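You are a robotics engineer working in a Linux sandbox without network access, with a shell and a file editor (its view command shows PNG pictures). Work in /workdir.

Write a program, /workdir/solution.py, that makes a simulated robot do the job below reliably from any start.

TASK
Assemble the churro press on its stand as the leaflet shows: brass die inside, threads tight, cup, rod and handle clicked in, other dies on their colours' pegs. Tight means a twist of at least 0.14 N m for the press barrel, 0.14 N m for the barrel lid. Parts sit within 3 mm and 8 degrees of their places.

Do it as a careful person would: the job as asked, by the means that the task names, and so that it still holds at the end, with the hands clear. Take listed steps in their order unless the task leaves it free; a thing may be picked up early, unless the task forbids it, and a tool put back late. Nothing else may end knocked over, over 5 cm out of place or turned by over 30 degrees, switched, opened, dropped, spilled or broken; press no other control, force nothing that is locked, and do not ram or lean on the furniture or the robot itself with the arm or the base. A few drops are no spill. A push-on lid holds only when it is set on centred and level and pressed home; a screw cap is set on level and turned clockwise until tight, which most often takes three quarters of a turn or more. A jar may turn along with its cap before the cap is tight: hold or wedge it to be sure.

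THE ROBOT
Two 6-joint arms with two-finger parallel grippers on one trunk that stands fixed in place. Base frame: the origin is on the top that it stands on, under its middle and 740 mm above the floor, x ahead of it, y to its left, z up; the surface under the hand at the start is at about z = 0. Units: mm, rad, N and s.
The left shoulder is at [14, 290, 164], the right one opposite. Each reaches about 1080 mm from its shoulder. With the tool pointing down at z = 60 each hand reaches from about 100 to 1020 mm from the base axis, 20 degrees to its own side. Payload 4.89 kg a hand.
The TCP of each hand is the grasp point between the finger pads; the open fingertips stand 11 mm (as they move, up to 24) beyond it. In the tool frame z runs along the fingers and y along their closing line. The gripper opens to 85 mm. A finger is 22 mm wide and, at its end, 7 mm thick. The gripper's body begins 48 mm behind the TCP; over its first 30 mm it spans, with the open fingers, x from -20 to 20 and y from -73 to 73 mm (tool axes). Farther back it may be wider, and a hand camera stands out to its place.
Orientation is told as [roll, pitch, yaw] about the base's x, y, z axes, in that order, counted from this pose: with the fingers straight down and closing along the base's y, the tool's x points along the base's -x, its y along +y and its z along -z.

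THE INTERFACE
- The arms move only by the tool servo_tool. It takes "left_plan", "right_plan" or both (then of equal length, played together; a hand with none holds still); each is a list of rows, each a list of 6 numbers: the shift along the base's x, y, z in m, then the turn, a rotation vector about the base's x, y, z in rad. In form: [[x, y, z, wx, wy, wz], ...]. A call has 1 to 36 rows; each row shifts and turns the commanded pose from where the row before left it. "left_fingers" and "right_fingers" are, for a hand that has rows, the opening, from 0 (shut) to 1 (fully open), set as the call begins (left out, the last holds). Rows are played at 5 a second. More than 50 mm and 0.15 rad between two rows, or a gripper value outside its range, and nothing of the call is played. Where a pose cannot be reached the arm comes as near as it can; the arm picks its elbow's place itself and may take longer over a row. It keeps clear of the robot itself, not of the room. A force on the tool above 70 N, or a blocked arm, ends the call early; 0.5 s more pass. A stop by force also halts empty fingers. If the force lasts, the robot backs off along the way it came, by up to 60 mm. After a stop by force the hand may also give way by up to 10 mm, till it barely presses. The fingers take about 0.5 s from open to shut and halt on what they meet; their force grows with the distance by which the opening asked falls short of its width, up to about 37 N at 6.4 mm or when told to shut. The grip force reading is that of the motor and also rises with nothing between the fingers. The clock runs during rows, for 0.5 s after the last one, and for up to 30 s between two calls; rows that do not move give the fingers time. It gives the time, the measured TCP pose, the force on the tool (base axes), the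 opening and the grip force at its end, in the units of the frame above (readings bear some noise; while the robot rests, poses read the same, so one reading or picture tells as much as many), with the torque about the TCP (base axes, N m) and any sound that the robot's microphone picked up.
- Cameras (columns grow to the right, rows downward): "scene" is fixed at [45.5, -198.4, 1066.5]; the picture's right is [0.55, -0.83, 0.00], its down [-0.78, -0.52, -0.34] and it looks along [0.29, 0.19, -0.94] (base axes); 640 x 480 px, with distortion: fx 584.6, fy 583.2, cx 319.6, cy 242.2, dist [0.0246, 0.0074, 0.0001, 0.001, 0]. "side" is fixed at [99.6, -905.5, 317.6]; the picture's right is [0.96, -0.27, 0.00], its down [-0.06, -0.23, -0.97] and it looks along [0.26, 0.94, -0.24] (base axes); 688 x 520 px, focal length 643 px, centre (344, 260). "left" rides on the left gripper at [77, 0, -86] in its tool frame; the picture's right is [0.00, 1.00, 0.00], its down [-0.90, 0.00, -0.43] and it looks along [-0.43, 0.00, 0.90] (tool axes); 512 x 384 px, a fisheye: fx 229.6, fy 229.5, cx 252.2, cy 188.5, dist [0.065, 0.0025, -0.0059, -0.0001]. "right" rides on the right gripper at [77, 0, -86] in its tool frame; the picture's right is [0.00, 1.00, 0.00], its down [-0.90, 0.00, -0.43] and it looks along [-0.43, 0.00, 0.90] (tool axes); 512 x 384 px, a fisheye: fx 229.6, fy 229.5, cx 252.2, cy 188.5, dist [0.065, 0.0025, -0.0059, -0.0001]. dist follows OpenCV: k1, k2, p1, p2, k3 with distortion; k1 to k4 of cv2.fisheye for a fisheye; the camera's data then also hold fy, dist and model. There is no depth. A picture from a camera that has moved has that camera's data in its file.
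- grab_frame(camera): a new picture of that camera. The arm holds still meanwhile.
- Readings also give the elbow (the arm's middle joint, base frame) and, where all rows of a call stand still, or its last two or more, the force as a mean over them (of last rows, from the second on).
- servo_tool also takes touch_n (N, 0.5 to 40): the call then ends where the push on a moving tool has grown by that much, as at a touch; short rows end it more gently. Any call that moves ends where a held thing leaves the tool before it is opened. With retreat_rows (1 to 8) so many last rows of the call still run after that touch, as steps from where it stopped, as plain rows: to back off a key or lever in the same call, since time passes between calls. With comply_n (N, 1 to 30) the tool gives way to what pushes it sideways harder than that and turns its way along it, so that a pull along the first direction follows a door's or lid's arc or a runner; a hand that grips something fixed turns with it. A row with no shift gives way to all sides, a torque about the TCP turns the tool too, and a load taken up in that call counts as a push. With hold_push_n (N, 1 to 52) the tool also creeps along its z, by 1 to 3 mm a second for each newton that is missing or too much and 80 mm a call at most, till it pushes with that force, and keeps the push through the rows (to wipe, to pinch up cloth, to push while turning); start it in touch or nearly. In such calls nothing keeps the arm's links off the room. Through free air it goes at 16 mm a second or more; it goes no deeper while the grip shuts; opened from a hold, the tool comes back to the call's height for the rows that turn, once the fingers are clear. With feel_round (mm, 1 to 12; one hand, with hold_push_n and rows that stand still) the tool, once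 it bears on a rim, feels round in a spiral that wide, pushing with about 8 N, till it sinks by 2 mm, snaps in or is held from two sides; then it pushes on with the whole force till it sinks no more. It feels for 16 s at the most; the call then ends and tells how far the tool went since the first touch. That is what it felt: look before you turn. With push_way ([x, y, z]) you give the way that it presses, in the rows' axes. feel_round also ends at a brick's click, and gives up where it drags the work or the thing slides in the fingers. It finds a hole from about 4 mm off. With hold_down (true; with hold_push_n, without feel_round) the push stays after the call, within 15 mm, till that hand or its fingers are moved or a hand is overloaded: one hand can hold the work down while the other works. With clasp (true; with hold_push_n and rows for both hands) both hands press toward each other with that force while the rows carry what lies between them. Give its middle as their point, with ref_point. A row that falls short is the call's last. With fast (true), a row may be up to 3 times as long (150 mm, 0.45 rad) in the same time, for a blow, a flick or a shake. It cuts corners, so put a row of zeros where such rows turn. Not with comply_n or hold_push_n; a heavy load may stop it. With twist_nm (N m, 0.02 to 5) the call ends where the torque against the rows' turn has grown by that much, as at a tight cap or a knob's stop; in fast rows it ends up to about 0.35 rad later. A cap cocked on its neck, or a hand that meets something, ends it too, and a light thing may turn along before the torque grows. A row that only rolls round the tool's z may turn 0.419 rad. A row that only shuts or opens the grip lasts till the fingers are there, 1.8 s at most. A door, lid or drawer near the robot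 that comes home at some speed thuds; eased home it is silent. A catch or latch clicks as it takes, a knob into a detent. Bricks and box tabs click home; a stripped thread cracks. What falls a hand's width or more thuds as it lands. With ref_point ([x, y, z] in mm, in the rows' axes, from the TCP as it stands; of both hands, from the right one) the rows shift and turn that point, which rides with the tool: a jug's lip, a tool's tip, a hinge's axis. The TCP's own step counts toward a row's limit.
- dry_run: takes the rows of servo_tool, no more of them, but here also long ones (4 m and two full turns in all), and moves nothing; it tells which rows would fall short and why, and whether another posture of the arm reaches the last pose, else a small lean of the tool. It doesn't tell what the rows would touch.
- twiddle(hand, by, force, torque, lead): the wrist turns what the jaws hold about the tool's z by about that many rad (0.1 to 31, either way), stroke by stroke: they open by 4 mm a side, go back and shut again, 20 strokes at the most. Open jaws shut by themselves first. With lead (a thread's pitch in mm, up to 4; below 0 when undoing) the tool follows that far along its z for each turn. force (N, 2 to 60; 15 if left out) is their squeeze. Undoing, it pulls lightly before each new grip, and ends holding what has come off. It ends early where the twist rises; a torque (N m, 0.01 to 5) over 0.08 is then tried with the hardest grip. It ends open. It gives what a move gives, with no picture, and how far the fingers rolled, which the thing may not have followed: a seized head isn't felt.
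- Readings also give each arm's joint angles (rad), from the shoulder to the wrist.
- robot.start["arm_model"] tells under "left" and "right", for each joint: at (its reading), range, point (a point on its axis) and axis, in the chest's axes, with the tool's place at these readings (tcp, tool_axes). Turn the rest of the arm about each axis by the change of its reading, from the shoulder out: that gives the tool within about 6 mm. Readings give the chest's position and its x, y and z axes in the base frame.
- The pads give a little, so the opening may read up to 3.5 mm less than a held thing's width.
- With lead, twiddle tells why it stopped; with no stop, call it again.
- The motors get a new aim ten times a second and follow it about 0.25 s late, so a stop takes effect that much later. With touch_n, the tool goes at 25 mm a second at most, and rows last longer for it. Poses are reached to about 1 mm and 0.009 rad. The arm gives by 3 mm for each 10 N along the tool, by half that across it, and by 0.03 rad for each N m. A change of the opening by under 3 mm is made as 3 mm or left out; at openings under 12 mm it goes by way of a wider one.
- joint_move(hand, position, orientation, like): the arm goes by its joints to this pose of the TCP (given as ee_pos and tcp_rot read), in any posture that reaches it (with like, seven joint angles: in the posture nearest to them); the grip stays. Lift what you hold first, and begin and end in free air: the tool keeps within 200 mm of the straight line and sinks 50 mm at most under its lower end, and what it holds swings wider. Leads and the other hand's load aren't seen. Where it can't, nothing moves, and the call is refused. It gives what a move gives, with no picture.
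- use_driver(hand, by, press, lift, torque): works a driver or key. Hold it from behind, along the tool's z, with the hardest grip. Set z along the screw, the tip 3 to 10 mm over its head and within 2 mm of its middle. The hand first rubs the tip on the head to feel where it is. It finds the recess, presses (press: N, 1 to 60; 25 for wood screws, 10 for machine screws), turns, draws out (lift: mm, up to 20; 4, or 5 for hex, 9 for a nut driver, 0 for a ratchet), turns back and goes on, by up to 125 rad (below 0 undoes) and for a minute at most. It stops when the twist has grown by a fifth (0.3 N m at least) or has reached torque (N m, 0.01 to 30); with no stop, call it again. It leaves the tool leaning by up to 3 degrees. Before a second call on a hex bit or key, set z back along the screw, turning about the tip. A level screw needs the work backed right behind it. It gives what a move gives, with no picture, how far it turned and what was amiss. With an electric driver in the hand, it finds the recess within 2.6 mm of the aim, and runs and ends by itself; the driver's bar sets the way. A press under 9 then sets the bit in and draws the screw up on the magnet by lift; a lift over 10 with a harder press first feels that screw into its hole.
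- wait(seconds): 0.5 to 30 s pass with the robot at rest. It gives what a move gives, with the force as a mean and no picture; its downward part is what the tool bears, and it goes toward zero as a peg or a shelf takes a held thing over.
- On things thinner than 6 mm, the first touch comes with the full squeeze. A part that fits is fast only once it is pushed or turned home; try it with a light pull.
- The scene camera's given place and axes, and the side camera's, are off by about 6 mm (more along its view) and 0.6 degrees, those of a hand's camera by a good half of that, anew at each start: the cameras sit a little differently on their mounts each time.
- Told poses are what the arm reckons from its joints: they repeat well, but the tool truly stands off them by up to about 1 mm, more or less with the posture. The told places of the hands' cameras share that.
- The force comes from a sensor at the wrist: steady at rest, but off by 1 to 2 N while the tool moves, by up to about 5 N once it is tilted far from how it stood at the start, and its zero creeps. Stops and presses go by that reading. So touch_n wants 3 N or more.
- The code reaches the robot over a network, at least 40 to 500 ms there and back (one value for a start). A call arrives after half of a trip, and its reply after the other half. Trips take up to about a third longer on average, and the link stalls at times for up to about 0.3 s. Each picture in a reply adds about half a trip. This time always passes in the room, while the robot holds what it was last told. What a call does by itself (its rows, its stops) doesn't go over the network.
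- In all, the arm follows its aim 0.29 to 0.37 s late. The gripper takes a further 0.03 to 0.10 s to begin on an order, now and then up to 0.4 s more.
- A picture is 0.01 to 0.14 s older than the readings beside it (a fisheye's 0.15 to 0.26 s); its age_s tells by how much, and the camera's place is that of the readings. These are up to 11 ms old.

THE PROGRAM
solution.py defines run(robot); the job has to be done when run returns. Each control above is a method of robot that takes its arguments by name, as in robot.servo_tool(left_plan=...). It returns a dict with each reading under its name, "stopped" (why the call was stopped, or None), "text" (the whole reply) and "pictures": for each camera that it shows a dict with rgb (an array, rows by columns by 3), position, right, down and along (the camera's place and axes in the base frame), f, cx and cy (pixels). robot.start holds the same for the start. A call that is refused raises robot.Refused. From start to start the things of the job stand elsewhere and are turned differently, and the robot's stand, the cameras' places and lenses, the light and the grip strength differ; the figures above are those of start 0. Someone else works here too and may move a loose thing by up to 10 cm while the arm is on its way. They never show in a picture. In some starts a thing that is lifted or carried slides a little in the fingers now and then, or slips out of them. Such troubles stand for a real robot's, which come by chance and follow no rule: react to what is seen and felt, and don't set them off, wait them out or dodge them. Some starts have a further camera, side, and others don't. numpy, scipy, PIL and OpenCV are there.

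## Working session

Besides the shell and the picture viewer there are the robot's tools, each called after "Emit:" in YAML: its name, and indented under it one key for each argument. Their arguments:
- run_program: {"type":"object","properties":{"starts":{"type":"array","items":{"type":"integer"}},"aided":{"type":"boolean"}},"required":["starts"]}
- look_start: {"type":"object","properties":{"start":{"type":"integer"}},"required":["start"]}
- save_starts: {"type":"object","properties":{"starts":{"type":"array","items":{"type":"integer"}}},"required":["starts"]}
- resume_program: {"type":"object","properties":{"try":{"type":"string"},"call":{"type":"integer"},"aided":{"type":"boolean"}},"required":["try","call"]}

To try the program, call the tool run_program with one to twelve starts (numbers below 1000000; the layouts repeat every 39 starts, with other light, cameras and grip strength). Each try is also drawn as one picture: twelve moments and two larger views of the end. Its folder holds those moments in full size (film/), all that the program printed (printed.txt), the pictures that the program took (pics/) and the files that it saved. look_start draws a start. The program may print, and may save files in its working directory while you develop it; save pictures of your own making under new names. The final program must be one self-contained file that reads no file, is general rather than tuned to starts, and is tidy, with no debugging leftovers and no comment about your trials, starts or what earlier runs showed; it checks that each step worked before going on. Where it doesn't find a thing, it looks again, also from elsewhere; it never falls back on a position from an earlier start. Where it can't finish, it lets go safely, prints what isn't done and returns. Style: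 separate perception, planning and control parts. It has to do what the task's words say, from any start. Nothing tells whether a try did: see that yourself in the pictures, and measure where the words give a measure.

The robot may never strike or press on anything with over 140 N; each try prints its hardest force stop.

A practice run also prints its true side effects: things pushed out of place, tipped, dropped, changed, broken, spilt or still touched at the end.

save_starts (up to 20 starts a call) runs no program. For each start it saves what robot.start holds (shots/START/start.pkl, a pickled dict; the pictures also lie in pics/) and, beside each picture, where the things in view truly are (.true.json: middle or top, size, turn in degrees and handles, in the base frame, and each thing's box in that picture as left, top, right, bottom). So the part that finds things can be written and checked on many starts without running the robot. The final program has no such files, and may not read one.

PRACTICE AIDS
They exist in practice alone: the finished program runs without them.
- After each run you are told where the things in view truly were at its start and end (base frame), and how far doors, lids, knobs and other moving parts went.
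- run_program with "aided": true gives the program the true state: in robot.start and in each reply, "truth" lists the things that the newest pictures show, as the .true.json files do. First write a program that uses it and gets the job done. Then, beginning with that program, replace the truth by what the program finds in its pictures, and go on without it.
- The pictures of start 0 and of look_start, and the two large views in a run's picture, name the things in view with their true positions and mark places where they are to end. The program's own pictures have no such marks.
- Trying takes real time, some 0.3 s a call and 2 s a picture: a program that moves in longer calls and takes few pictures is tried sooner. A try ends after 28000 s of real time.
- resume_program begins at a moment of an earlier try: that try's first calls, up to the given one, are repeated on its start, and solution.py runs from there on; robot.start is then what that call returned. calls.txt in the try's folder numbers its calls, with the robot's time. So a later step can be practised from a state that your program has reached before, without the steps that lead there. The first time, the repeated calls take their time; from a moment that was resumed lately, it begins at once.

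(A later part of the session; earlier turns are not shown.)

```bash
cd /workdir; cat src/a_*.py src/b_*.py src/c_*.py
```

```text
"""Assembles the churro press on its stand, in the order of the leaflet.

The file has five parts: geometry (poses and shapes), perception (cameras,
detection, model fitting), planning (kinematics, clearance, grasps), control
(arm motions and contact skills) and the job itself.  Lengths are in mm.
"""
import copy
import itertools
from functools import cached_property, partial

import cv2
import numpy as np
from scipy import ndimage
from scipy.spatial.distance import cdist
from scipy.spatial.transform import Rotation, Slerp

# ============================================================================
# Geometry
# ============================================================================

X, Y, Z = np.eye(3)
TOOL_DOWN = np.diag([-1.0, 1.0, -1.0])


def turn(vector):
    return cv2.Rodrigues(np.asarray(vector, float))[0]


def turn_vector(matrix):
    return Rotation.from_matrix(matrix).as_rotvec()


def pose(position=(0, 0, 0), rotation=np.eye(3)):
    """A 4 x 4 frame, or a stack of them."""
    matrix = np.zeros(np.broadcast_shapes(np.shape(position)[:-1], np.shape(rotation)[:-2]) + (4, 4))
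    matrix[..., :3, :3], matrix[..., :3, 3], matrix[..., 3, 3] = rotation, position, 1
    return matrix


def spin(angle):
    return pose(rotation=turn(Z * angle))


def shifted(frame, shift):
    return pose(frame[..., :3, 3] + shift, frame[..., :3, :3])


def invert(frame):
    return pose(-frame[:3, :3].T @ frame[:3, 3], frame[:3, :3].T)


def apply(frame, points):
    moved = np.asarray(points) @ np.swapaxes(frame[..., :3, :3], -1, -2)
    return moved + (frame[:3, 3] if frame.ndim == 2 else frame[..., None, :3, 3])


def norm(vector):
    return float(np.linalg.norm(vector))


def unit(vectors):
    return vectors / (np.linalg.norm(vectors, axis=-1, keepdims=True) + 1e-12)


def wrap(angle, period=2 * np.pi):
    return (angle + period / 2) % period - period / 2


def heading(angle):
    return np.array([np.cos(angle), np.sin(angle), 0.0])


def bearing(vector):
    return float(np.arctan2(vector[1], vector[0]))


def angle_between(a, b):
    return float(np.arctan2(norm(np.cross(a, b)), np.dot(a, b)))


def swing(a, b):
    """The shortest rotation that takes direction a to direction b."""
    axis = np.cross(a, b)
    if norm(axis) < 1e-9:
        axis = np.cross(a, X if abs(a[0]) < 0.9 else Y)
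    return turn(unit(axis) * angle_between(a, b))


def difference(a, b):
    """The distance and the angle between two frames."""
    return norm(a[:3, 3] - b[:3, 3]), norm(turn_vector(a[:3, :3] @ b[:3, :3].T))


def is_near(a, b, distance, angle):
    return bool(np.all(np.less(difference(a, b), (distance, angle))))


def tool_rotation(yaw, pitch=0.0):
    """Fingers down; a positive pitch raises the hand camera."""
    return turn(Z * yaw) @ turn(Y * pitch) @ TOOL_DOWN


class Prism:
    """An upright rounded rectangle, hollow if it has a wall thickness; its upper rim is set back by bevel."""

    def __init__(self, half, corner, bottom, top, wall=None, centre=(0, 0), colour=None, bevel=0.0):
        self.half, self.corner, self.bevel = np.array(half, float), corner, bevel
        self.bottom, self.top, self.wall = bottom, top, wall
        self.centre, self.colour = np.array(centre, float), colour
        self.low = np.append(self.centre - self.half, bottom)
        self.high = np.append(self.centre + self.half, top)

    def moved(self, shift):
        return Prism(self.half, self.corner, self.bottom + shift[2], self.top + shift[2], self.wall,
                     self.centre + shift[:2], self.colour, self.bevel)

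    def distance(self, points):
        q = np.abs(points[..., :2] - self.centre) - self.half + self.corner
        side = (np.hypot(np.maximum(q[..., 0], 0), np.maximum(q[..., 1], 0))
                + np.minimum(np.maximum(q[..., 0], q[..., 1]), 0) - self.corner)
        if self.wall:
            side = np.maximum(side, -side - self.wall)
        face = np.maximum(self.bottom - points[..., 2], points[..., 2] - self.top)
        sharp = np.hypot(np.maximum(side, 0), np.maximum(face, 0)) + np.minimum(np.maximum(side, face), 0)
        return np.maximum(sharp, (side + points[..., 2] - self.top + 2 * self.bevel) / np.sqrt(2)) if self.bevel else sharp

    def contour(self, inset, spacing):
        """Evenly spaced points of the outline, with their outward normals."""
        radius = max(self.corner - inset, 0.2)
        core = self.half - inset - radius
        points, normals = [], []
        for quarter, sign in enumerate(((1, 1), (-1, 1), (-1, -1), (1, -1))):
            start = quarter * np.pi / 2
            out = heading(start)[:2]
            length = 2 * core[1 - quarter % 2]
            count = int(round(length / spacing))
            back = (np.arange(count) + 0.5) / max(count, 1) * length
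            points.append(core * sign + radius * out + back[:, None] * [out[1], -out[0]])
            normals.append(np.tile(out, (count, 1)))
            count = int(round(radius * np.pi / 2 / spacing))
            angles = start + (np.arange(count) + 0.5) / max(count, 1) * np.pi / 2
            arc = np.column_stack([np.cos(angles), np.sin(angles)])
            points.append(core * sign + radius * arc)
            normals.append(arc)
        return np.vstack(points) + self.centre, np.vstack(normals)

    def edges(self, eye, spacing):
        """Points and tangents of the rims and of the silhouette seen from eye."""
        points, tangents = [], []
        spacing = min(spacing, self.half.min() / 2.5)
        rims = [(0, self.bottom), (self.bevel, self.top - self.bevel)]
        for inset, height in rims + ([(self.wall, self.bottom), (self.wall, self.top)] if self.wall else []):
            flat, normals = self.contour(inset, spacing)
            points.append(np.column_stack([flat, np.full(len(flat), height)]))
            tangents.append(np.column_stack([-normals[:, 1], normals[:, 0], 0 * flat[:, 0]]))
        count = max(int((self.top - self.bottom) / spacing), 1)
        heights = self.bottom + (np.arange(count) + 0.5) / count * (self.top - self.bottom)
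        for flat in self.grazing_points(eye[:2]):
            points.append(np.column_stack([np.tile(flat, (count, 1)), heights]))
            tangents.append(np.tile(Z, (count, 1)))
        return np.vstack(points), np.vstack(tangents)

    def grazing_points(self, eye):
        if self.distance(np.append(eye, self.top)) < 3 or np.all(np.abs(eye - self.centre) < self.half):
            return []
        found = []
        for sign in itertools.product((-1, 1), repeat=2):
            hub = self.centre + (self.half - self.corner) * sign
            spread = np.arccos(min(self.corner / norm(eye - hub), 1))
            found += [hub + self.corner * heading(bearing(eye - hub) + s * spread)[:2] for s in (-1, 1)]
        sides = [wrap(bearing(p - eye) - bearing(self.centre - eye)) for p in found]
        return [found[int(np.argmin(sides))], found[int(np.argmax(sides))]]

    def blocks(self, points, eye, margin):
        """Which of the points does this prism, grown by margin, hide from eye?"""
        way = eye - points
        way = np.where(np.abs(way) < 1e-9, 1e-9, way)
        near, far = (self.low - margin - points) / way, (self.high + margin - points) / way
        enter = np.maximum(np.minimum(near, far).max(axis=1), 0)
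        leave = np.minimum(np.maximum(near, far).min(axis=1), 1)
        hit = np.flatnonzero(enter < leave)
        steps = enter[hit, None] + (leave - enter)[hit, None] * np.linspace(0.01, 0.99, 24)
        samples = points[hit, None] + steps[..., None] * way[hit, None]
        hidden = np.zeros(len(points), bool)
        hidden[hit] = (self.distance(samples) < margin).any(axis=1)
        return hidden


def tube(outer, inner, bottom, top, centre=(0, 0), colour=None):
    return Prism((outer, outer), outer, bottom, top, outer - inner if inner else None, centre, colour)


def box(x_range, y_range, z_range, corner=1.0):
    low, high = np.transpose([sorted(x_range), sorted(y_range)])
    return Prism((high - low) / 2, corner, min(z_range), max(z_range), centre=(high + low) / 2)


class Shape:
    """A union of prisms; z = 0 is the foot of the thing and z is its axis."""

    def __init__(self, *prisms):
        self.prisms = prisms
        self.low = np.min([p.low for p in prisms], axis=0)
        self.high = np.max([p.high for p in prisms], axis=0)
        self.height, self.middle = self.high[2], (self.low + self.high) / 2

    def distance(self, points):
        return np.min([p.distance(points) for p in self.prisms], axis=0)

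    def blocks(self, points, eye, margin):
        return np.any([p.blocks(points, eye, margin) for p in self.prisms], axis=0)

    def edges(self, eye, spacing):
        """Points and tangents of the edges seen from eye, without the seams where prisms meet flush."""
        parts = [p.edges(eye, spacing) for p in self.prisms]
        points, tangents = (np.vstack(column) for column in zip(*parts))
        across = np.cross(tangents, Z)
        filled = sum(self.distance(points + 0.1 * (a * across + b * Z)) < -0.01 for a in (-1, 1) for b in (-1, 1))
        seen = (filled % 2 == 1) | (tangents[:, 2] != 0)
        seen[seen] = ~self.blocks(points[seen], eye, -0.15)
        return points[seen], tangents[seen]

    def skin(self, spacing):
        """Points on the outer walls."""
        rings = [(p.contour(0, min(spacing, p.half.min()))[0], z) for p in self.prisms
                 for z in np.linspace(p.bottom, p.top, int((p.top - p.bottom) / spacing) + 2)]
        return np.vstack([np.column_stack([flat, np.full(len(flat), z)]) for flat, z in rings])

    def core(self, spacing):
        """Points inside the walls that have the thing's own colour."""
        rings = [(p.contour(min(p.wall or np.inf, p.half.min()) / 2, min(spacing, p.half.min() / 2))[0], z)
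                 for p in self.prisms if p.colour is None
                 for z in np.linspace(p.bottom, p.top, int((p.top - p.bottom) / spacing) + 3)[1:-1]]
        return np.vstack([np.column_stack([flat, np.full(len(flat), z)]) for flat, z in rings])


class Outline:
    """Straight edges, each given by its two ends."""

    def __init__(self, lines):
        self.starts, self.ways = np.array(lines)[:, 0], np.diff(lines, axis=1)[:, 0]

    def edges(self, eye, spacing):
        shares = np.linspace(0.2, 0.8, 8)
        return np.vstack([self.starts + share * self.ways for share in shares]), np.tile(unit(self.ways), (len(shares), 1))


class Spheres:
    """A rough body made of balls."""

    def __init__(self, centres, radii):
        self.centres, self.radii = centres, radii
        self.low, self.high = (centres - radii[:, None]).min(axis=0), (centres + radii[:, None]).max(axis=0)

    def distance(self, points):
        return (cdist(points, self.centres) - self.radii).min(axis=1)


# ============================================================================
# The things
# ============================================================================

SLAB_TOP, BOARD_TOP = 18.0, 8.0
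PEGS = {"red": (-72, 35), "blue": (72, 35), "green": (-72, -35), "black": (72, -35)}
STAND = Shape(Prism((102.5, 67.5), 12, 0, SLAB_TOP), Prism((24.5, 24.5), 0.3, SLAB_TOP, 28, 3),
              *[tube(5, 0, SLAB_TOP, 36.5, centre, name) for name, centre in PEGS.items()])
BOARD = Shape(Prism((117.5, 145), 12, 0, BOARD_TOP))
HOLDER, HOLDER_PLACE = Shape(tube(11, 7, 0, 11)), (75, 95, BOARD_TOP)
LEAFLET = Shape(box((0, 193), (-210, 210), (0, 3)), box((60, 170), (-150, 150), (0, 90)))
LEAFLET_FACE = Shape(box((0, 313), (-210, 210), (-3, 0)))
LEAFLET_SLOPE = pose(rotation=turn(-Y * 1.01))
MAST = Shape(box((-150, 75), (-50, 50), (0, 220), 30), box((-150, 30), (-90, 40), (220, 700), 30))


class Part:
    """One piece of the kit.

    bands:  (width, bottom, top) of the walls by which it may be gripped
    seat:   the place of its foot in the stand's frame when it is mounted
    rest:   the height of its foot when it is set on, before any push or turn
    entry:  the height of its foot at which it first meets the press
    caught: if its foot stops higher than this, it has not found its way in
    order:  how often it looks the same in a full turn, 0 if it is round
    """

    def __init__(self, name, colour, shape, bands, seat, entry, caught, rest=None, order=0, joint="loose", reversible=False):
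        self.name, self.colour, self.shape, self.bands = name, colour, shape, bands
        self.seat, self.entry, self.rest = np.array(seat, float), entry, seat[2] if rest is None else rest
        self.caught, self.order, self.joint, self.reversible = caught, order, joint, reversible
        self.skin, self.core = shape.skin(9), shape.core(12)
        self.oblong = shape.high[0] > shape.high[1]


def die(colour, seat, **fit):
    return Part(f"{colour} die", colour, Shape(tube(20.1, 6.3, 0, 14)), [(40.3, 0, 14)], seat, reversible=True, **fit)


CUP = Part("nozzle cup", "steel", Shape(Prism((20, 20), 4, 0, 12), tube(29, 12, 12, 22), tube(25, 21.7, 22, 30),
                                        tube(21.7, 12, 22, 24)),
           [(58, 12, 22)], (0, 0, 19), entry=28, caught=24, rest=20, order=4, joint="snap")
BRASS_DIE = die("brass", (0, 0, 43), entry=49, caught=46.8, rest=44)
BARREL = Part("press barrel", "red", Shape(tube(28.7, 25.5, 0, 14, colour="steel"), tube(25.2, 22, 14, 98),
                                           tube(25.05, 21.85, 98, 110, colour="steel")),
              [(50.4, 16, 110)], (0, 0, 39), entry=57, caught=47.5, rest=45, joint="thread")
PISTON = Part("piston", "white", Shape(tube(20.75, 0, 0, 13.5), tube(9.3, 4.85, 13.5, 26)),
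              [(19, 14, 26), (42, 0, 14)], (0, 0, 57), entry=149, caught=142, rest=136, joint="slide")
ROD = Part("piston rod", "steel", Shape(tube(4.2, 0, 0, 12), tube(8.3, 0, 12, 15), tube(6, 0, 15, 125),
                                        tube(4.2, 0, 125, 135)),
           [(12, 17, 125)], (0, 0, 71), entry=149, caught=78, rest=72, joint="snap")
LID = Part("barrel lid", "steel", Shape(tube(29.5, 6.75, 11, 17), tube(29.5, 26, 0, 11)),
           [(59, 0, 17)], (0, 0, 139), entry=206, caught=147.5, rest=145, joint="thread")
RING = Part("buffer ring", "black", Shape(tube(12.8, 6.6, 0, 16)),
            [(25.6, 0, 16)], (0, 0, 156), entry=206, caught=185, reversible=True)
HANDLE = Part("cross handle", "brown", Shape(Prism((54.9, 12.2), 9, 0, 22, bevel=0.9)),
              [(24, 0, 22)], (0, 0, 196), entry=206, caught=201.5, rest=197, order=2, joint="snap")
SPARE_DIES = [die(colour, (*PEGS[colour], SLAB_TOP), entry=38, caught=29) for colour in ("black", "blue", "green", "red")]
PARTS = [CUP, BRASS_DIE, BARREL, PISTON, ROD, LID, RING, HANDLE, *SPARE_DIES]

FULL_OPENING = 85.0
CAMERA_PLACE = np.array([77.0, 0.0, -86.0])


def tip_reach(opening):
    """How far the fingertips stand beyond the TCP."""
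    return np.sqrt(57.5 ** 2 - (opening / 2 - 5.5) ** 2) - 33.0


def finger_strips():
    """The light side faces of the open fingers, in the tool frame."""
    corners = np.array([(11.2, 44, 7.3), (11.2, 49.25, 7.3), (11.2, 49.25, -26.7), (11.2, 44, -26.7)])
    return Outline([(corners[k - 1] * side, corners[k] * side) for k in range(4) for side in ((1, 1, 1), (1, -1, 1))])


def gripper_bodies(tool, opening):
    """Pads, finger links and palm as (shape, pose) pairs."""
    tip, gap = tip_reach(opening), opening / 2
    bodies = [(Shape(box((-37, 37), (-42, 42), (-142, -62), 25)), tool)]
    for side in (-1, 1):
        pad = box((-11, 11), (side * gap, side * (gap + 7)), (tip - 37, tip))
        joint = box((-19, 19), (side * (gap + 1), side * (gap + 32)), (tip - 57, tip - 37))
        bodies.append((Shape(pad, joint), tool))
        root, end = np.array([0, side * 13.2, -77.5]), np.array([0, side * (gap + 7.5), tip - 44.5])
        links = Shape(box((-19.5, 19.5), (-6, 6), (0, 57.5)), box((-14, 14), (0, side * 36), (0, 57.5)))
        bodies.append((links, tool @ pose(root, swing(Z, end - root))))
    return bodies


def hand_spheres(opening):
    """Centres and radii, in the tool frame, of balls that outline the hand and its camera."""
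    tip, gap = tip_reach(opening), opening / 2
    finger = [(x, y, tip - back, 0) for x in (-11, -4, 4, 11) for y in (gap, gap + 7) for back in (0, 6, 14, 25)]
    finger += [(x, gap + 9, tip - 33, 8) for x in (-5, 5)]
    finger += [(x, gap + y, tip - 47, 13) for x in (-9, 9) for y in (14, 23)]
    finger += [(x, 13 + (gap - 5) * t, -77 + (tip + 33) * t, 9) for x in (-12, 0, 12) for t in (0.35, 0.7)]
    finger += [(0, 50 + (gap - 28) * t, -92 + (tip + 35) * t, 17) for t in (0, 0.4, 0.8)]
    finger += [(x, 18, z, 26) for x in (-14, 14) for z in (-88, -120)]
    finger += [(x, y, z, 20) for x, y in ((-37, 10), (-27, 30), (30, 25)) for z in (-97, -122)]
    middle = [(0, 0, -87, 25), (82, 0, -98, 38), (50, 0, -120, 24), (0, 0, -155, 48), (0, 0, -200, 50), (0, 0, -248, 60)]
    balls = np.vstack([finger, np.multiply(finger, (1, -1, 1, 1)), middle])
    return balls[:, :3], balls[:, 3]


# ============================================================================
# Perception
# ============================================================================

# Ranges of log(red / green), log(blue / green) and log brightness, where grey is
# (0, 0) and the wooden table top is WOOD.
WOOD = np.array([0.28, -0.35, 0.0])
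COLOURS = {
    "wood": ((0.18, 0.45), (-0.5, -0.22), (-0.9, 0.4)),
    "board": ((-0.17, -0.06), (0.04, 0.16), (-0.8, 0.25)),
    "white": ((-0.06, 0.08), (-0.12, 0.05), (0.3, 2.0)),
    "steel": ((-0.04, 0.10), (-0.12, 0.04), (-0.5, 0.6)),
    "black": ((-0.15, 0.15), (-0.2, 0.2), (-4.0, -0.65)),
    "brown": ((0.22, 0.6), (-0.5, -0.12), (-1.8, -0.3)),
    "glossy brown": ((0.27, 0.5), (-0.25, -0.1), (-0.5, 0.15)),
    "brass": ((0.1, 0.5), (-2.0, -0.62), (-1.4, 0.5)),
    "blue": ((-1.6, -0.28), (0.3, 1.6), (-1.5, 0.5)),
    "green": ((-2.0, -0.35), (-1.0, -0.1), (-1.5, 0.5)),
    "red": ((0.58, 2.5), (-0.45, 0.15), (-1.5, 0.5)),
}


def likeness(tones, colour):
    """From 1 for tones within the colour's ranges down to 0 for those well outside."""
    shades = [np.transpose(ranges) for name, ranges in COLOURS.items() if name.endswith(colour)]
    outside = [np.maximum(np.maximum(low - tones, tones - high), 0) / (0.05, 0.05, 0.12) for low, high in shades]
    return np.exp(-np.square(outside).sum(axis=-1).min(axis=0))


def told_pose(picture):
    axes = np.column_stack([picture[k] for k in ("right", "down", "along")])
    return pose(picture["position"], Rotation.from_matrix(axes).as_matrix())


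class View:
    """One picture of a hand camera, with its lens and its pose in the base frame."""

    def __init__(self, picture, mount, tool, opening):
        self.tool, self.pose, self.hand = tool, tool @ mount, gripper_bodies(tool, opening)
        self.focal = np.array([picture["f"], picture.get("fy", picture["f"])])
        self.centre = np.array([picture["cx"], picture["cy"]])
        self.dist = np.array(picture["dist"], float)
        self.rgb = np.asarray(picture["rgb"], np.float32)
        self.size, self.before = np.array(self.rgb.shape[1::-1]), None

    @property
    def eye(self):
        return self.pose[:3, 3]

    def of_hand(self):
        """The same view in the tool frame, with nothing hidden."""
        view = copy.copy(self)
        view.tool, view.hand = pose(), []
        return view

    @cached_property
    def tones(self):
        """The picture in the terms of COLOURS, freed of the camera's cast and exposure."""
        red, green, blue = np.log(cv2.GaussianBlur(self.rgb, (0, 0), 0.7) + 4).transpose(2, 0, 1)
        tones = np.dstack([red - green, blue - green, (red + green + blue) / 3])
        wooden = (np.abs(tones[..., :2] - (0.33, -0.5)) < (0.21, 0.3)).all(axis=-1) & (green > 4)
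        table = np.median(tones[wooden], axis=0) if wooden.mean() > 0.005 else (0.3, -0.37, 4.85)
        return (tones - table + WOOD).astype(np.float32)

    @cached_property
    def steps(self):
        """The colour gradient's structure tensor at each pixel: xx - yy, 2 xy and xx + yy."""
        smooth = cv2.GaussianBlur(self.rgb, (0, 0), 0.6)
        dx, dy = (cv2.Sobel(smooth, cv2.CV_32F, *order, scale=1 / 8) for order in ((1, 0), (0, 1)))
        tensor = np.dstack([(dx * dx - dy * dy).sum(axis=2), (2 * dx * dy).sum(axis=2), (dx * dx + dy * dy).sum(axis=2)])
        return cv2.GaussianBlur(tensor / (tensor[..., 2:] + 60), (0, 0), 0.7)

    def project(self, points, camera=None):
        camera = self.pose if camera is None else camera
        local = (np.asarray(points, float) - camera[:3, 3]) @ camera[:3, :3]
        radius = np.hypot(local[..., 0], local[..., 1]) + 1e-9
        angle = np.minimum(np.arctan2(radius, local[..., 2]), 1.6)
        bent = angle * np.polyval([*self.dist[3::-1], 1], angle * angle)
        return self.centre + self.focal * local[..., :2] * (bent / radius)[..., None]

    def in_picture(self, pixels, border=4):
        inside = np.all((pixels > border) & (pixels < self.size - 1 - border), axis=-1)
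        return inside & (np.linalg.norm(pixels - self.centre, axis=-1) < 0.49 * self.size[0] - border)

    def sees(self, points, obstacles=(), margin=1.5):
        seen = self.in_picture(self.project(points))
        for shape, frame in itertools.chain(self.hand, obstacles):
            back = invert(frame)
            seen[seen] = ~shape.blocks(apply(back, points[seen]), apply(back, self.eye), margin)
        return seen

    def sample(self, pixels, image=None):
        image = self.rgb if image is None else image
        flat = np.asarray(pixels, np.float32).reshape(-1, 2)
        padded = np.resize(flat, (len(flat) // 1024 + 1, 1024, 2))
        values = cv2.remap(image, padded, None, cv2.INTER_LINEAR, borderMode=cv2.BORDER_REPLICATE)
        return values.reshape(-1, *image.shape[2:])[:len(flat)].reshape(pixels.shape[:-1] + image.shape[2:])

    def tones_at(self, points):
        return self.sample(self.project(points), self.tones)

    def novelty(self, points):
        """How clearly the points look otherwise than in the view before from this pose; 1 if there is none."""
        if self.before is None:
            return np.ones(points.shape[:-1])
        change = (self.tones_at(points) - self.before.tones_at(points)) / (0.06, 0.06, 0.12)
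        return np.clip(np.linalg.norm(change, axis=-1) - 0.6, 0, 1)


def visible_edges(view, shape, frame, obstacles=(), spacing=3.0):
    """The model's edge points that this view shows, with pixels and pixel normals."""
    eye = apply(invert(frame), view.eye)
    points, tangents = shape.edges(eye, spacing * norm(eye) / view.focal[0])
    seen = view.sees(apply(frame, points), obstacles)
    points, tangents = points[seen], tangents[seen]
    pixels = view.project(apply(frame, points))
    along = unit(view.project(apply(frame, points + 0.2 * tangents)) - pixels)
    return points, pixels, along[:, ::-1] * [1, -1]


def find_edges(view, pixels, normals, reach):
    """For each pixel the nearest strong colour step along its normal: offset and strength."""
    offsets = np.arange(-reach - 2, reach + 2.01, 0.5)
    line = pixels[:, None] + offsets[:, None] * normals[:, None]
    along = normals[:, None, ::-1] * [1, -1]
    profile = sum(view.sample(line + step * along) for step in (-1.0, 0.0, 1.0)) / 3
    slope = 2 * np.linalg.norm(ndimage.gaussian_filter1d(profile, 1.2, axis=1, order=1, mode="nearest"), axis=2)
    peak = np.zeros(slope.shape, bool)
    peak[:, 3:-3] = (slope[:, 3:-3] >= slope[:, 2:-4]) & (slope[:, 3:-3] > slope[:, 4:-2])
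    merit = peak * np.sqrt(slope) * np.exp(-0.5 * (offsets / (0.8 * reach)) ** 2)
    best = np.clip(merit.argmax(axis=1), 1, len(offsets) - 2)
    rows = np.arange(len(best))
    before, top, after = (slope[rows, best + step] for step in (-1, 0, 1))
    fine = np.clip(0.5 * (before - after) / np.minimum(before - 2 * top + after, -1e-6), -1, 1)
    return offsets[best] + 0.5 * fine, top * peak[rows, best]


class Fit:
    """Moves a shape, and if asked the camera, till its edges meet those in the views.

    place(x) gives the shape's pose and mount(x) the camera's pose on the tool for
    the unknowns x, which start at zero and have the standard deviations spread.
    """

    def __init__(self, views, shape, place, spread, reaches, obstacles=(), mount=None):
        self.views, self.shape, self.place, self.mount = views, shape, place, mount
        spread = np.array(spread, float)
        self.x = np.zeros(len(spread))
        self.support = 0.0
        for reach in reaches:
            matches = self.match(reach, obstacles)
            if sum(len(m[1]) for m in matches) < 12:
                break
            self.solve(matches, spread, max(0.35, 0.3 * reach))
        self.pose = place(self.x)

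    def camera(self, view, x):
        return view.tool @ self.mount(x) if self.mount else view.pose

    def match(self, reach, obstacles):
        matches = []
        for view in self.views:
            view.pose = self.camera(view, self.x)
            points, pixels, normals = visible_edges(view, self.shape, self.place(self.x), obstacles)
            if len(points):
                offset, strength = find_edges(view, pixels, normals, reach)
                weight = np.clip((strength - 3) / 15, 0, 1)
                matches.append((view, points, pixels + offset[:, None] * normals, normals, weight))
        return matches

    def misses(self, matches, x):
        frame = self.place(x)
        return np.concatenate([((view.project(apply(frame, points), self.camera(view, x)) - goal) * normals).sum(axis=1)
                               for view, points, goal, normals, _ in matches])

    def solve(self, matches, spread, scale):
        trust = np.concatenate([m[4] for m in matches])
        miss = self.misses(matches, self.x)
        slopes = np.column_stack([(self.misses(matches, self.x + 1e-3 * step) - miss) / 1e-3
                                  for step in np.diag(spread)])
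        change = np.zeros(len(spread))
        for _ in range(8):
            weight = trust / (1 + ((miss + slopes @ change) / scale) ** 2) ** 1.5
            normal = slopes.T @ (weight[:, None] * slopes) + np.eye(len(spread))
            change = -np.linalg.solve(normal, slopes.T @ (weight * miss) + self.x / spread)
        self.x = self.x + change * spread
        self.support = float(np.mean((np.abs(miss + slopes @ change) < 0.8) * np.minimum(2 * trust, 1)))
```

```bash
cd /workdir; cat src/d_*.py
```

```text
class Scene:
    """Where the things are, as last seen."""

    def __init__(self):
        self.stand, self.boards, self.fixtures, self.clutter = None, [], [(MAST, pose())], []
        self.loose, self.mounted, self.beyond, self.holders = {}, {}, None, []
        self.tumbled, self.ratings, self.hints, self.fallen = set(), {}, {}, {}
        self.doubted = {part: [] for part in PARTS}

    def press(self):
        """The stand with what is mounted on it, as one shape in the stand's frame."""
        return Shape(*STAND.prisms, *(p.moved(foot) for part, foot in self.mounted.items() for p in part.shape.prisms))

    def solids(self, without=None):
        """The known bodies that stand up from the table and the boards."""
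        bodies = [(part.shape, frame) for part, frame in self.loose.items() if part is not without]
        if self.stand is not None and without is not STAND:
            bodies.append((STAND, self.stand))
            bodies += [(part.shape, self.stand @ pose(foot)) for part, foot in self.mounted.items() if part is not without]
        return bodies + self.fixtures

    def obstacles(self, without=None):
        return self.solids(without) + self.clutter + self.holders + [(BOARD, frame) for frame in self.boards]

    def plates(self):
        """The flat things that a part may lie on."""
        return [(BOARD.prisms[0], frame) for frame in self.boards] + [(STAND.prisms[0], self.stand)]

    def ground(self, points):
        """The height of the table, board or slab under each point."""
        under = np.asarray(points) * (1, 1, 0) + 4 * Z
        return np.max([(plate.distance(apply(invert(frame), under)) < 0) * plate.top for plate, frame in self.plates()], axis=0)


class Chart:
    """A patch of the table at one height, as the views show it from above."""

    CELL = 4.0

    def __init__(self, views, height, centre=(350, 0), half=(430, 700), obstacles=()):
        self.views, self.origin = views, np.subtract(centre[:2], half)
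        cells = np.moveaxis(np.indices((2 * np.array(half) / self.CELL).astype(int)), 0, -1)
        self.points = np.dstack([self.origin + self.CELL * cells, np.full(cells.shape[:2], height)])
        self.weights = [view.sees(self.points.reshape(-1, 3), obstacles, margin=3).reshape(cells.shape[:2])
                        * unit(view.eye - self.points)[..., 2] ** 4 for view in views]
        self.tones = [view.tones_at(self.points) for view in views]

    def mean(self, layers):
        return np.multiply(self.weights, layers).sum(axis=0) / (np.sum(self.weights, axis=0) + 0.02)

    def colour(self, *names):
        return self.mean([np.max([likeness(tones, name) for name in names], axis=0) for tones in self.tones])

    @cached_property
    def novelty(self):
        return self.mean([view.novelty(self.points) for view in self.views])

    @cached_property
    def edges(self):
        """The edges as complex numbers, whose angle is twice that of their normals."""
        layers = []
        for view in self.views:
            pixels = view.project(self.points)
            along_x = unit(np.gradient(pixels, axis=0)) @ (1, 1j)
            layers.append(view.sample(pixels, view.steps) @ (1, -1j, 0) * along_x ** 2)
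        return self.mean(layers)

    def covered(self, bodies, margin=3):
        """The cells at which one of the bodies stands."""
        return gaps(self.points[:, :, None] * (1, 1, 0) + [2 * Z, 14 * Z], 0.0, bodies)[..., 1:].min(axis=-1) < margin

    def places(self, measure, size, yaws, count, rounded=False):
        """The places (score, x, y, yaw) of a rectangle or a disc that a measure rates highest, best first."""
        reach = int(norm(size) / 2 / self.CELL) + 4
        offsets = grid(reach * self.CELL, self.CELL).reshape(2 * reach + 1, -1, 3)
        figure = Prism(np.divide(size, 2), size[0] / 2 if rounded else 4, -1e3, 1e3)
        scores = [measure(figure.distance(local), local[..., 1]) for local in (offsets @ turn(Z * yaw) for yaw in yaws)]
        best, which = np.max(scores, axis=0), np.argmax(scores, axis=0)
        peaks = np.argwhere((best == ndimage.maximum_filter(best, int(min(size) / self.CELL) | 5)) & (best > 0.02))
        return sorted(((best[i, j], *self.points[i, j, :2], yaws[which[i, j]]) for i, j in peaks), reverse=True)[:count]

    def patches(self, evidence, *search):
        """The places where the figure holds more evidence than its rim."""
        def measure(beyond, _):
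            inside, grown = (np.clip(0.5 - (beyond - rim) / self.CELL, 0, 1) for rim in (0, 12))
            return correlate(evidence, inside / inside.sum() - (grown - inside) / (grown - inside).sum())

        return self.places(measure, *search)

    def outlines(self, evidence, *search):
        """The places where the figure holds evidence and has edges along both its sides."""
        def measure(beyond, across):
            normals = unit(np.dstack(np.gradient(beyond))) @ (1, 1j)
            halves = [np.exp(-(beyond / 3) ** 2) * (side * across > 0) for side in (-1, 1)]
            kernels = [half / half.sum() * normals ** 2 for half in halves]
            sides = [correlate(self.edges.real, k.real) + correlate(self.edges.imag, k.imag) for k in kernels]
            return np.minimum(*sides) * correlate(evidence, (beyond < 0) / (beyond < 0).sum())

        return self.places(measure, *search)


def correlate(layer, kernel):
    return cv2.filter2D(layer.astype(np.float32), -1, kernel.astype(np.float32), borderType=cv2.BORDER_CONSTANT)


class Area:
    """Cells of a chart, as a body of one height."""

    def __init__(self, chart, cells, height):
        self.origin, self.height = chart.origin, height
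        self.field = ndimage.distance_transform_edt(~cells) * Chart.CELL if cells.any() else np.full(cells.shape, 1e3)
        self.low, self.high = chart.points[0, 0] * (1, 1, 0), np.append(chart.points[-1, -1, :2], height)

    def distance(self, points):
        cells = np.moveaxis((points[..., :2] - self.origin) / Chart.CELL, -1, 0)
        side = ndimage.map_coordinates(self.field, cells, order=1, mode="nearest")
        return np.hypot(side, np.maximum(points[..., 2] - self.height, 0))


def edge_evidence(views, shape, frame, obstacles=(), offsets=np.zeros((1, 3)), spacing=4.0):
    """For each offset of the shape and each point of its edges, how clearly the views show an edge there."""
    evidence = [np.zeros((len(offsets), 0))]
    for view in views:
        points, _, normals = visible_edges(view, shape, frame, obstacles, spacing)
        if len(points):
            steps = view.sample(view.project(apply(frame, points) + offsets[:, None]), view.steps)
            evidence.append(steps[..., 0] * (normals[:, 0] ** 2 - normals[:, 1] ** 2) + steps[..., 1] * 2 * normals.prod(axis=1))
    return np.maximum(np.hstack(evidence), -0.2)


def edge_agreement(views, shape, frame, obstacles=(), offsets=np.zeros((1, 3))):
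    """For each offset of the shape, the share of its edges that the views bear out."""
    evidence = edge_evidence(views, shape, frame, obstacles, offsets)
    return evidence.sum(axis=1) / (evidence.shape[1] + 10)


def colour_agreement(views, points, colour, obstacles=()):
    shares = [likeness(view.tones_at(points), colour)[view.sees(points, obstacles)] for view in views]
    return np.concatenate(shares).sum() / (sum(map(len, shares)) + 1)


def stray_edges(views, part, frame, obstacles=()):
    """The share of a part's plain faces on which the views show edges."""
    strengths = [np.zeros(5)]
    for view in views:
        core, edges = apply(frame, part.core), visible_edges(view, part.shape, frame, spacing=1.5)[1]
        pixels = view.project(core[view.sees(core, obstacles)])
        if len(pixels) and len(edges):
            strengths.append(view.sample(pixels, view.steps)[cdist(pixels, edges).min(axis=1) > 2.5, 2])
    return np.concatenate(strengths).mean()


def grid(reach, step):
    """Level offsets within a square."""
    line = np.arange(-reach, reach + 0.01, step)
    return np.array([(x, y, 0) for x in line for y in line])


def nearest_views(views, point, count, obstacles=()):
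    showing = [view for view in views if view.sees(np.array([point]), obstacles)[0]]
    return sorted(showing, key=lambda view: norm(view.eye - point))[:count]


def nearby(bodies, point, reach=220):
    return [(shape, frame) for shape, frame in bodies if shape.distance(apply(invert(frame), point)) < reach]


def level_fit(views, shape, frame, reaches, obstacles=(), spread=(4, 4, 0.05)):
    return Fit(views, shape, lambda x: shifted(frame, (x[0], x[1], 0)) @ spin(x[2]), spread, reaches, obstacles)


def find_stand(views, scene, **patch):
    """The stand's pose, by its white slab and its coloured pegs, or None."""
    chart, press, best = Chart(views, SLAB_TOP, **patch), scene.press(), (0.25, None)
    for _, x, y, yaw in chart.patches(chart.colour("white"), (205, 135), np.arange(0, np.pi, 0.06), 3):
        near = nearest_views(views, (x, y, SLAB_TOP), 4)
        fit = level_fit(near, press, pose((x, y, 0), turn(Z * yaw)), (8, 5, 3, 2))
        for frame in (fit.pose, fit.pose @ spin(np.pi)) if near else ():
            pegs = [colour_agreement(near, apply(frame, grid(3, 3) + (*centre, 30)), name) for name, centre in PEGS.items()]
            best = max(best, (fit.support * (0.5 + np.mean(pegs)), frame), key=lambda pair: pair[0])
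    return best[1]


def calibrate(views, told, stand):
    """A camera's true pose on its tool and the stand's pose, from its views of the stand and of the open fingers."""
    def by_stand(first, frame, play, reaches):
        def mount(x):
            return pose(pivot + x[4:7], turn(x[7:])) @ pose(-pivot) @ first

        fit = Fit(views, STAND, lambda x: shifted(frame @ spin(x[3]), x[:3]), [5, 5, 2, 0.05, *[play] * 3, *[0.01] * 3],
                  reaches, mount=mount)
        return mount(fit.x), fit.pose

    strips = finger_strips()
    pivot = strips.starts.mean(axis=0)
    rough, stand = by_stand(told, stand, 4, (10, 7, 5, 3, 2))
    fit = Fit([view.of_hand() for view in views], strips, lambda x: pose(), (2, 2, 2), (5, 3, 2, 1.5, 1.5),
              mount=lambda x: shifted(rough, x))
    return by_stand(shifted(rough, fit.x), stand, 0.01, (3, 2, 1.5, 1.5)) if fit.support > 0.4 else (rough, stand)


def find_leaflet(views, chart):
    """The bodies of the leaflet, which stands behind the work with its lower edge towards the robot."""
    best = (0.1, None)
    offsets = np.array([(x, y, 0) for x in range(-12, 13, 3) for y in range(-90, 91, 3)], float)
    paper = chart.colour("white", "steel") * (chart.points[..., 0] > 400) * (np.abs(chart.points[..., 1]) < 400)
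    for _, x, y, yaw in chart.patches(paper, (32, 420), np.arange(-0.3, 0.31, 0.02), 6):
        frame = pose((x, y, 0), turn(Z * yaw)) @ pose(-16 * X)
        agreement = edge_agreement(views, LEAFLET_FACE, frame @ LEAFLET_SLOPE, offsets=offsets)
        best = max(best, (agreement.max(), shifted(frame, offsets[agreement.argmax()])), key=lambda pair: pair[0])
    return [] if best[1] is None else [(LEAFLET, best[1]), (LEAFLET_FACE, best[1] @ LEAFLET_SLOPE)]


def find_table(chart):
    """The cells of the chart that lie on the table top."""
    wooden = ndimage.binary_opening(chart.colour("wood") > 0.5, np.ones((5, 5)))
    labels = ndimage.label(wooden)[0]
    cells = np.argwhere(labels == np.bincount(labels[wooden], minlength=1).argmax())
    corners = cv2.boxPoints(cv2.minAreaRect(cells[:, ::-1].astype(np.float32)))
    return cv2.fillConvexPoly(np.zeros(wooden.shape, np.uint8), np.rint(corners).astype(np.int32), 1) > 0


def find_boards(views, chart):
    boards = []
    for score, x, y, yaw in chart.patches(chart.colour("board") - chart.colour("wood"), (235, 290), np.arange(0, np.pi, 0.04), 2):
        fit = level_fit(nearest_views(views, (x, y, 0), 4), BOARD, pose((x, y, 0), turn(Z * yaw)), (8, 5, 3, 2))
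        if score > 0.5 and fit.support > 0.3:
            boards.append(fit.pose)
    return boards


def find_clutter(chart, scene, table):
    """What is big, and neither table, board, stand nor leaflet."""
    unknown = (chart.colour("wood", "board") < 0.4) & (chart.points[..., 0] > 250)
    for shape, frame in [(BOARD, frame) for frame in scene.boards] + scene.solids():
        unknown &= shape.distance(apply(invert(frame), chart.points)) > 8
    filled = ndimage.binary_fill_holes(ndimage.binary_closing(ndimage.binary_opening(unknown & table), iterations=2))
    return Area(chart, ndimage.binary_dilation(ndimage.binary_opening(filled, np.ones((21, 21))), iterations=3), 115)


def find_furnishings(views, scene):
    """Enters the table, the leaflet, the boards and the clutter in the scene."""
    chart = Chart(views, 0)
    table = find_table(chart)
    scene.beyond = Area(chart, ~table, 20)
    scene.fixtures = [(MAST, pose()), *find_leaflet(views, chart)]
    scene.boards = find_boards(views, chart)
    scene.clutter = [(find_clutter(chart, scene, table), pose())]


def resting_ways(part, tumbled):
    """The rotations in which a part is laid out, and those in which it may land if it has tumbled."""
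    upright, inverted = np.eye(3), turn(X * np.pi)
    lying = [turn(X * np.pi / 2)] if part.oblong else [turn(Y * np.pi / 2), turn(-Y * np.pi / 2)]
    if part is ROD:
        return lying if tumbled else []
    if not tumbled:
        return [upright, *lying] if part is BARREL else [upright]
    return [upright, lying[0]] if part.reversible else [upright, *lying, inverted]


def laid_down(scene, part, middle, rotation):
    """Poses in which a part may rest there: flat, or tipped over the edge of a plate."""
    def dropped(turned):
        frame = pose(middle, turned) @ pose(-part.shape.middle)
        skin = apply(frame, part.skin)
        return shifted(frame, -Z * (skin[:, 2] - scene.ground(skin)).min()), np.ptp(scene.ground(skin)) > 0

    flat, on_edge = dropped(rotation)
    if not on_edge:
        return [flat]
    around = unit(np.array([heading(angle) for angle in np.arange(0, 6.28, 0.2)]))
    uphill = unit(sum(scene.ground(middle + radius * around) @ around for radius in (8, 16, 24, 40)))
    tipped = [dropped(turn(np.cross(uphill, Z) * angle) @ rotation)[0] for angle in np.arange(0.05, 0.7, 0.05)]
    lowest = min(tipped, key=lambda frame: apply(frame, part.shape.middle)[2])
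    return [flat, lowest, shifted(flat, -Z * apply(flat, part.skin)[:, 2].min())]


def rating(views, part, frame, obstacles):
    """How well the views bear out a part's edges and colour at this pose, from 0 to 1."""
    colour = colour_agreement(views, apply(frame, part.core), part.colour, obstacles)
    plain = 1 - stray_edges(views, part, frame, obstacles)
    return edge_agreement(views, part.shape, frame, obstacles)[0] * min(1.0, 0.2 + 1.3 * colour) * min(1.0, 0.3 + plain)


def free_fit(views, part, frame, obstacles, reaches=(4, 3, 2, 1.5)):
    centred = frame @ pose(part.shape.middle)
    spread = (3, 3, 3, 0.1, 0.1, 0.1 if part.oblong else 1e-4)
    return Fit(views, part.shape, lambda x: centred @ pose(x[:3], turn(x[3:])) @ pose(-part.shape.middle),
               spread, reaches, obstacles).pose


def refine(views, scene, part, frame, obstacles):
    """Fitted poses in which a part can really rest, each with a weight: standing flat, or else lying or tipped."""
    free = free_fit(views, part, frame, obstacles)
    skin, middle = apply(free, part.skin), apply(free, part.shape.middle)
    standing = abs(free[2, 2]) > 0.8
    if standing:
        level = pose(middle, swing(free[:3, 2], Z * np.sign(free[2, 2])) @ free[:3, :3]) @ pose(-part.shape.middle)
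        level = shifted(level, Z * (scene.ground(middle) - apply(level, part.skin)[:, 2].min()))
        yield 1.0, level_fit(views, part.shape, level, (3, 2, 1.5), obstacles, (2, 2, 0.03 if part.oblong else 1e-4)).pose
    floating = abs((skin[:, 2] - scene.ground(skin)).min()) > 4
    if part in scene.tumbled or not floating and (not standing or part is ROD or np.ptp(scene.ground(skin)) > 0):
        yield 0.85 if standing or floating else 1.0, free


def guesses(chart, scene, part):
    """Rough poses of a part, where the chart shows a patch or an outline of its colour and size."""
    tumbled = part in scene.tumbled
    taken = [body for body in scene.solids(without=part) if not (tumbled and body[0] is STAND)]
    colour = chart.colour(part.colour) * (0.2 + 0.8 * chart.novelty if tumbled else 1)
    colour[chart.covered([*taken, (scene.beyond, pose())]) | chart.covered(scene.fixtures, 16)] = 0
    colour[chart.covered(scene.clutter, 14)] *= 0.5 if tumbled else 0
    for way in resting_ways(part, tumbled):
        size = np.maximum(np.ptp(part.skin @ way.T, axis=0)[:2], 14)
        rounded = abs(way[2, 2]) > 0.9 and not part.oblong
        search = size, [0.0] if rounded else np.arange(0, np.pi, np.pi / 32), 4, rounded
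        for _, x, y, yaw in chart.patches(colour * (1 - chart.colour("board")), *search) + chart.outlines(colour, *search):
            yield from laid_down(scene, part, np.array([x, y, 20.0]), turn(Z * yaw) @ way)
    if part in scene.hints:
        yield scene.hints[part]
    if part is ROD:
        yield from (board @ half @ pose(HOLDER_PLACE) for board in scene.boards for half in turns(2))


def sightings(views, chart, scene, part):
    """Fitted poses of a loose part, as (rating, pose)."""
    def merit(frame, near, obstacles):
        doubted = any(norm(frame[:3, 3] - place) < 30 for place in scene.doubted[part])
        novelty = np.mean([view.novelty(apply(frame, part.core)) for view in near]) if part in scene.tumbled else 1
        return rating(near, part, frame, obstacles) * (0.6 if doubted else 1) * min(1.0, 0.55 + 0.6 * novelty)

    rough, offsets = [], grid(8, 2)
    for frame in guesses(chart, scene, part):
        middle = apply(frame, part.shape.middle)
        obstacles = nearby(scene.solids(without=part), middle)
        near = nearest_views(views, middle, 3, scene.fixtures)
        if near:
            frame = shifted(frame, offsets[np.argmax(edge_agreement(near, part.shape, frame, obstacles, offsets))])
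            rough.append((merit(frame, near, obstacles), frame, near, obstacles))
    rough.sort(key=lambda guess: -guess[0])
    return [(weight * merit(fitted, near, obstacles), fitted)
            for first, frame, near, obstacles in rough[:6] if first > 0.5 * rough[0][0]
            for weight, fitted in refine(near, scene, part, frame, obstacles)]


def find_parts(views, scene, parts, **patch):
    """Enters in the scene those of the parts that the views show, the clearest first."""
    chart = Chart(views, 19, obstacles=scene.fixtures, **patch)
    scene.hints = {part: scene.loose.pop(part) for part in parts if part in scene.loose}
    for least in (0.45, 0.22):
        found = [(*sighting, part) for part in parts if part not in scene.loose
                 for sighting in sightings(views, chart, scene, part)]
        for score, frame, part in sorted(found, key=lambda sighting: -sighting[0]):
            if score > least and part not in scene.loose and gaps(apply(frame, part.core), 0.0, scene.solids())[1:].min() > -1.5:
                scene.loose[part] = frame
                scene.ratings[part] = score
                if part is ROD and frame[2, 2] > 0.9:
                    scene.holders = [(HOLDER, frame)]


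def find_foot(views, held):
    """By how much the cup's square foot is turned from the pose held in the tool frame; its corners peep out."""
    foot, flange = Shape(CUP.shape.prisms[0]), Shape(tube(28, 0, 12.5, 22))
    angles = np.radians(np.arange(-45, 45, 1.5))
    evidence = [sum((edge_evidence([view], foot, view.tool @ held @ spin(angle), [(flange, view.tool @ held)], spacing=1.0) - 0.15).sum()
                    for view in views) for angle in angles]
    return angles[np.argmax(ndimage.gaussian_filter1d(evidence, 1, mode="wrap"))]


def find_held(view, part, expected):
    """The pose of a held part: as expected, unless the view shows that it slid or turned between the pads."""
    def moved(frame, x):
        return view.tool @ pose((x[0], 0, x[1]), turn(Y * x[2])) @ invert(view.tool) @ frame

    def fitted(frame):
        return Fit([view], part.shape, lambda x: moved(frame, x), (1.5, 1.5, 0.06), (3, 2, 1.5)).pose

    def merit(frame):
        support = Fit([view], part.shape, lambda x: frame, (1,), (1.5,)).support
        plain = min(1.0, 1.2 - stray_edges([view], part, frame))
        shift, angle = difference(expected, frame)
        return (support + edge_agreement([view], part.shape, frame)[0]) / 2 * plain - 0.003 * shift - 0.3 * angle

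    offsets = grid(15, 1.5)[:, [0, 2, 1]] @ view.tool[:3, :3].T
    rough = []
    for tilt in np.arange(-0.6, 0.61, 0.04 if part.shape.height > 50 or part.oblong else 0.1):
        frame = moved(expected, (0, 0, tilt))
        agreement = edge_agreement([view], part.shape, frame, offsets=offsets)
        agreement -= 0.004 * np.linalg.norm(offsets, axis=1) + 0.3 * abs(tilt)
        rough.append((agreement.max(), shifted(frame, offsets[agreement.argmax()])))
    rough.sort(key=lambda guess: -guess[0])
    frame = max(map(fitted, [expected, *(guess[1] for guess in rough[:4])]), key=merit)
    apart = np.linalg.norm(apply(frame, part.skin) - apply(expected, part.skin), axis=1).mean()
    return frame if apart > 3 and merit(frame) > merit(expected) + 0.06 else expected
```

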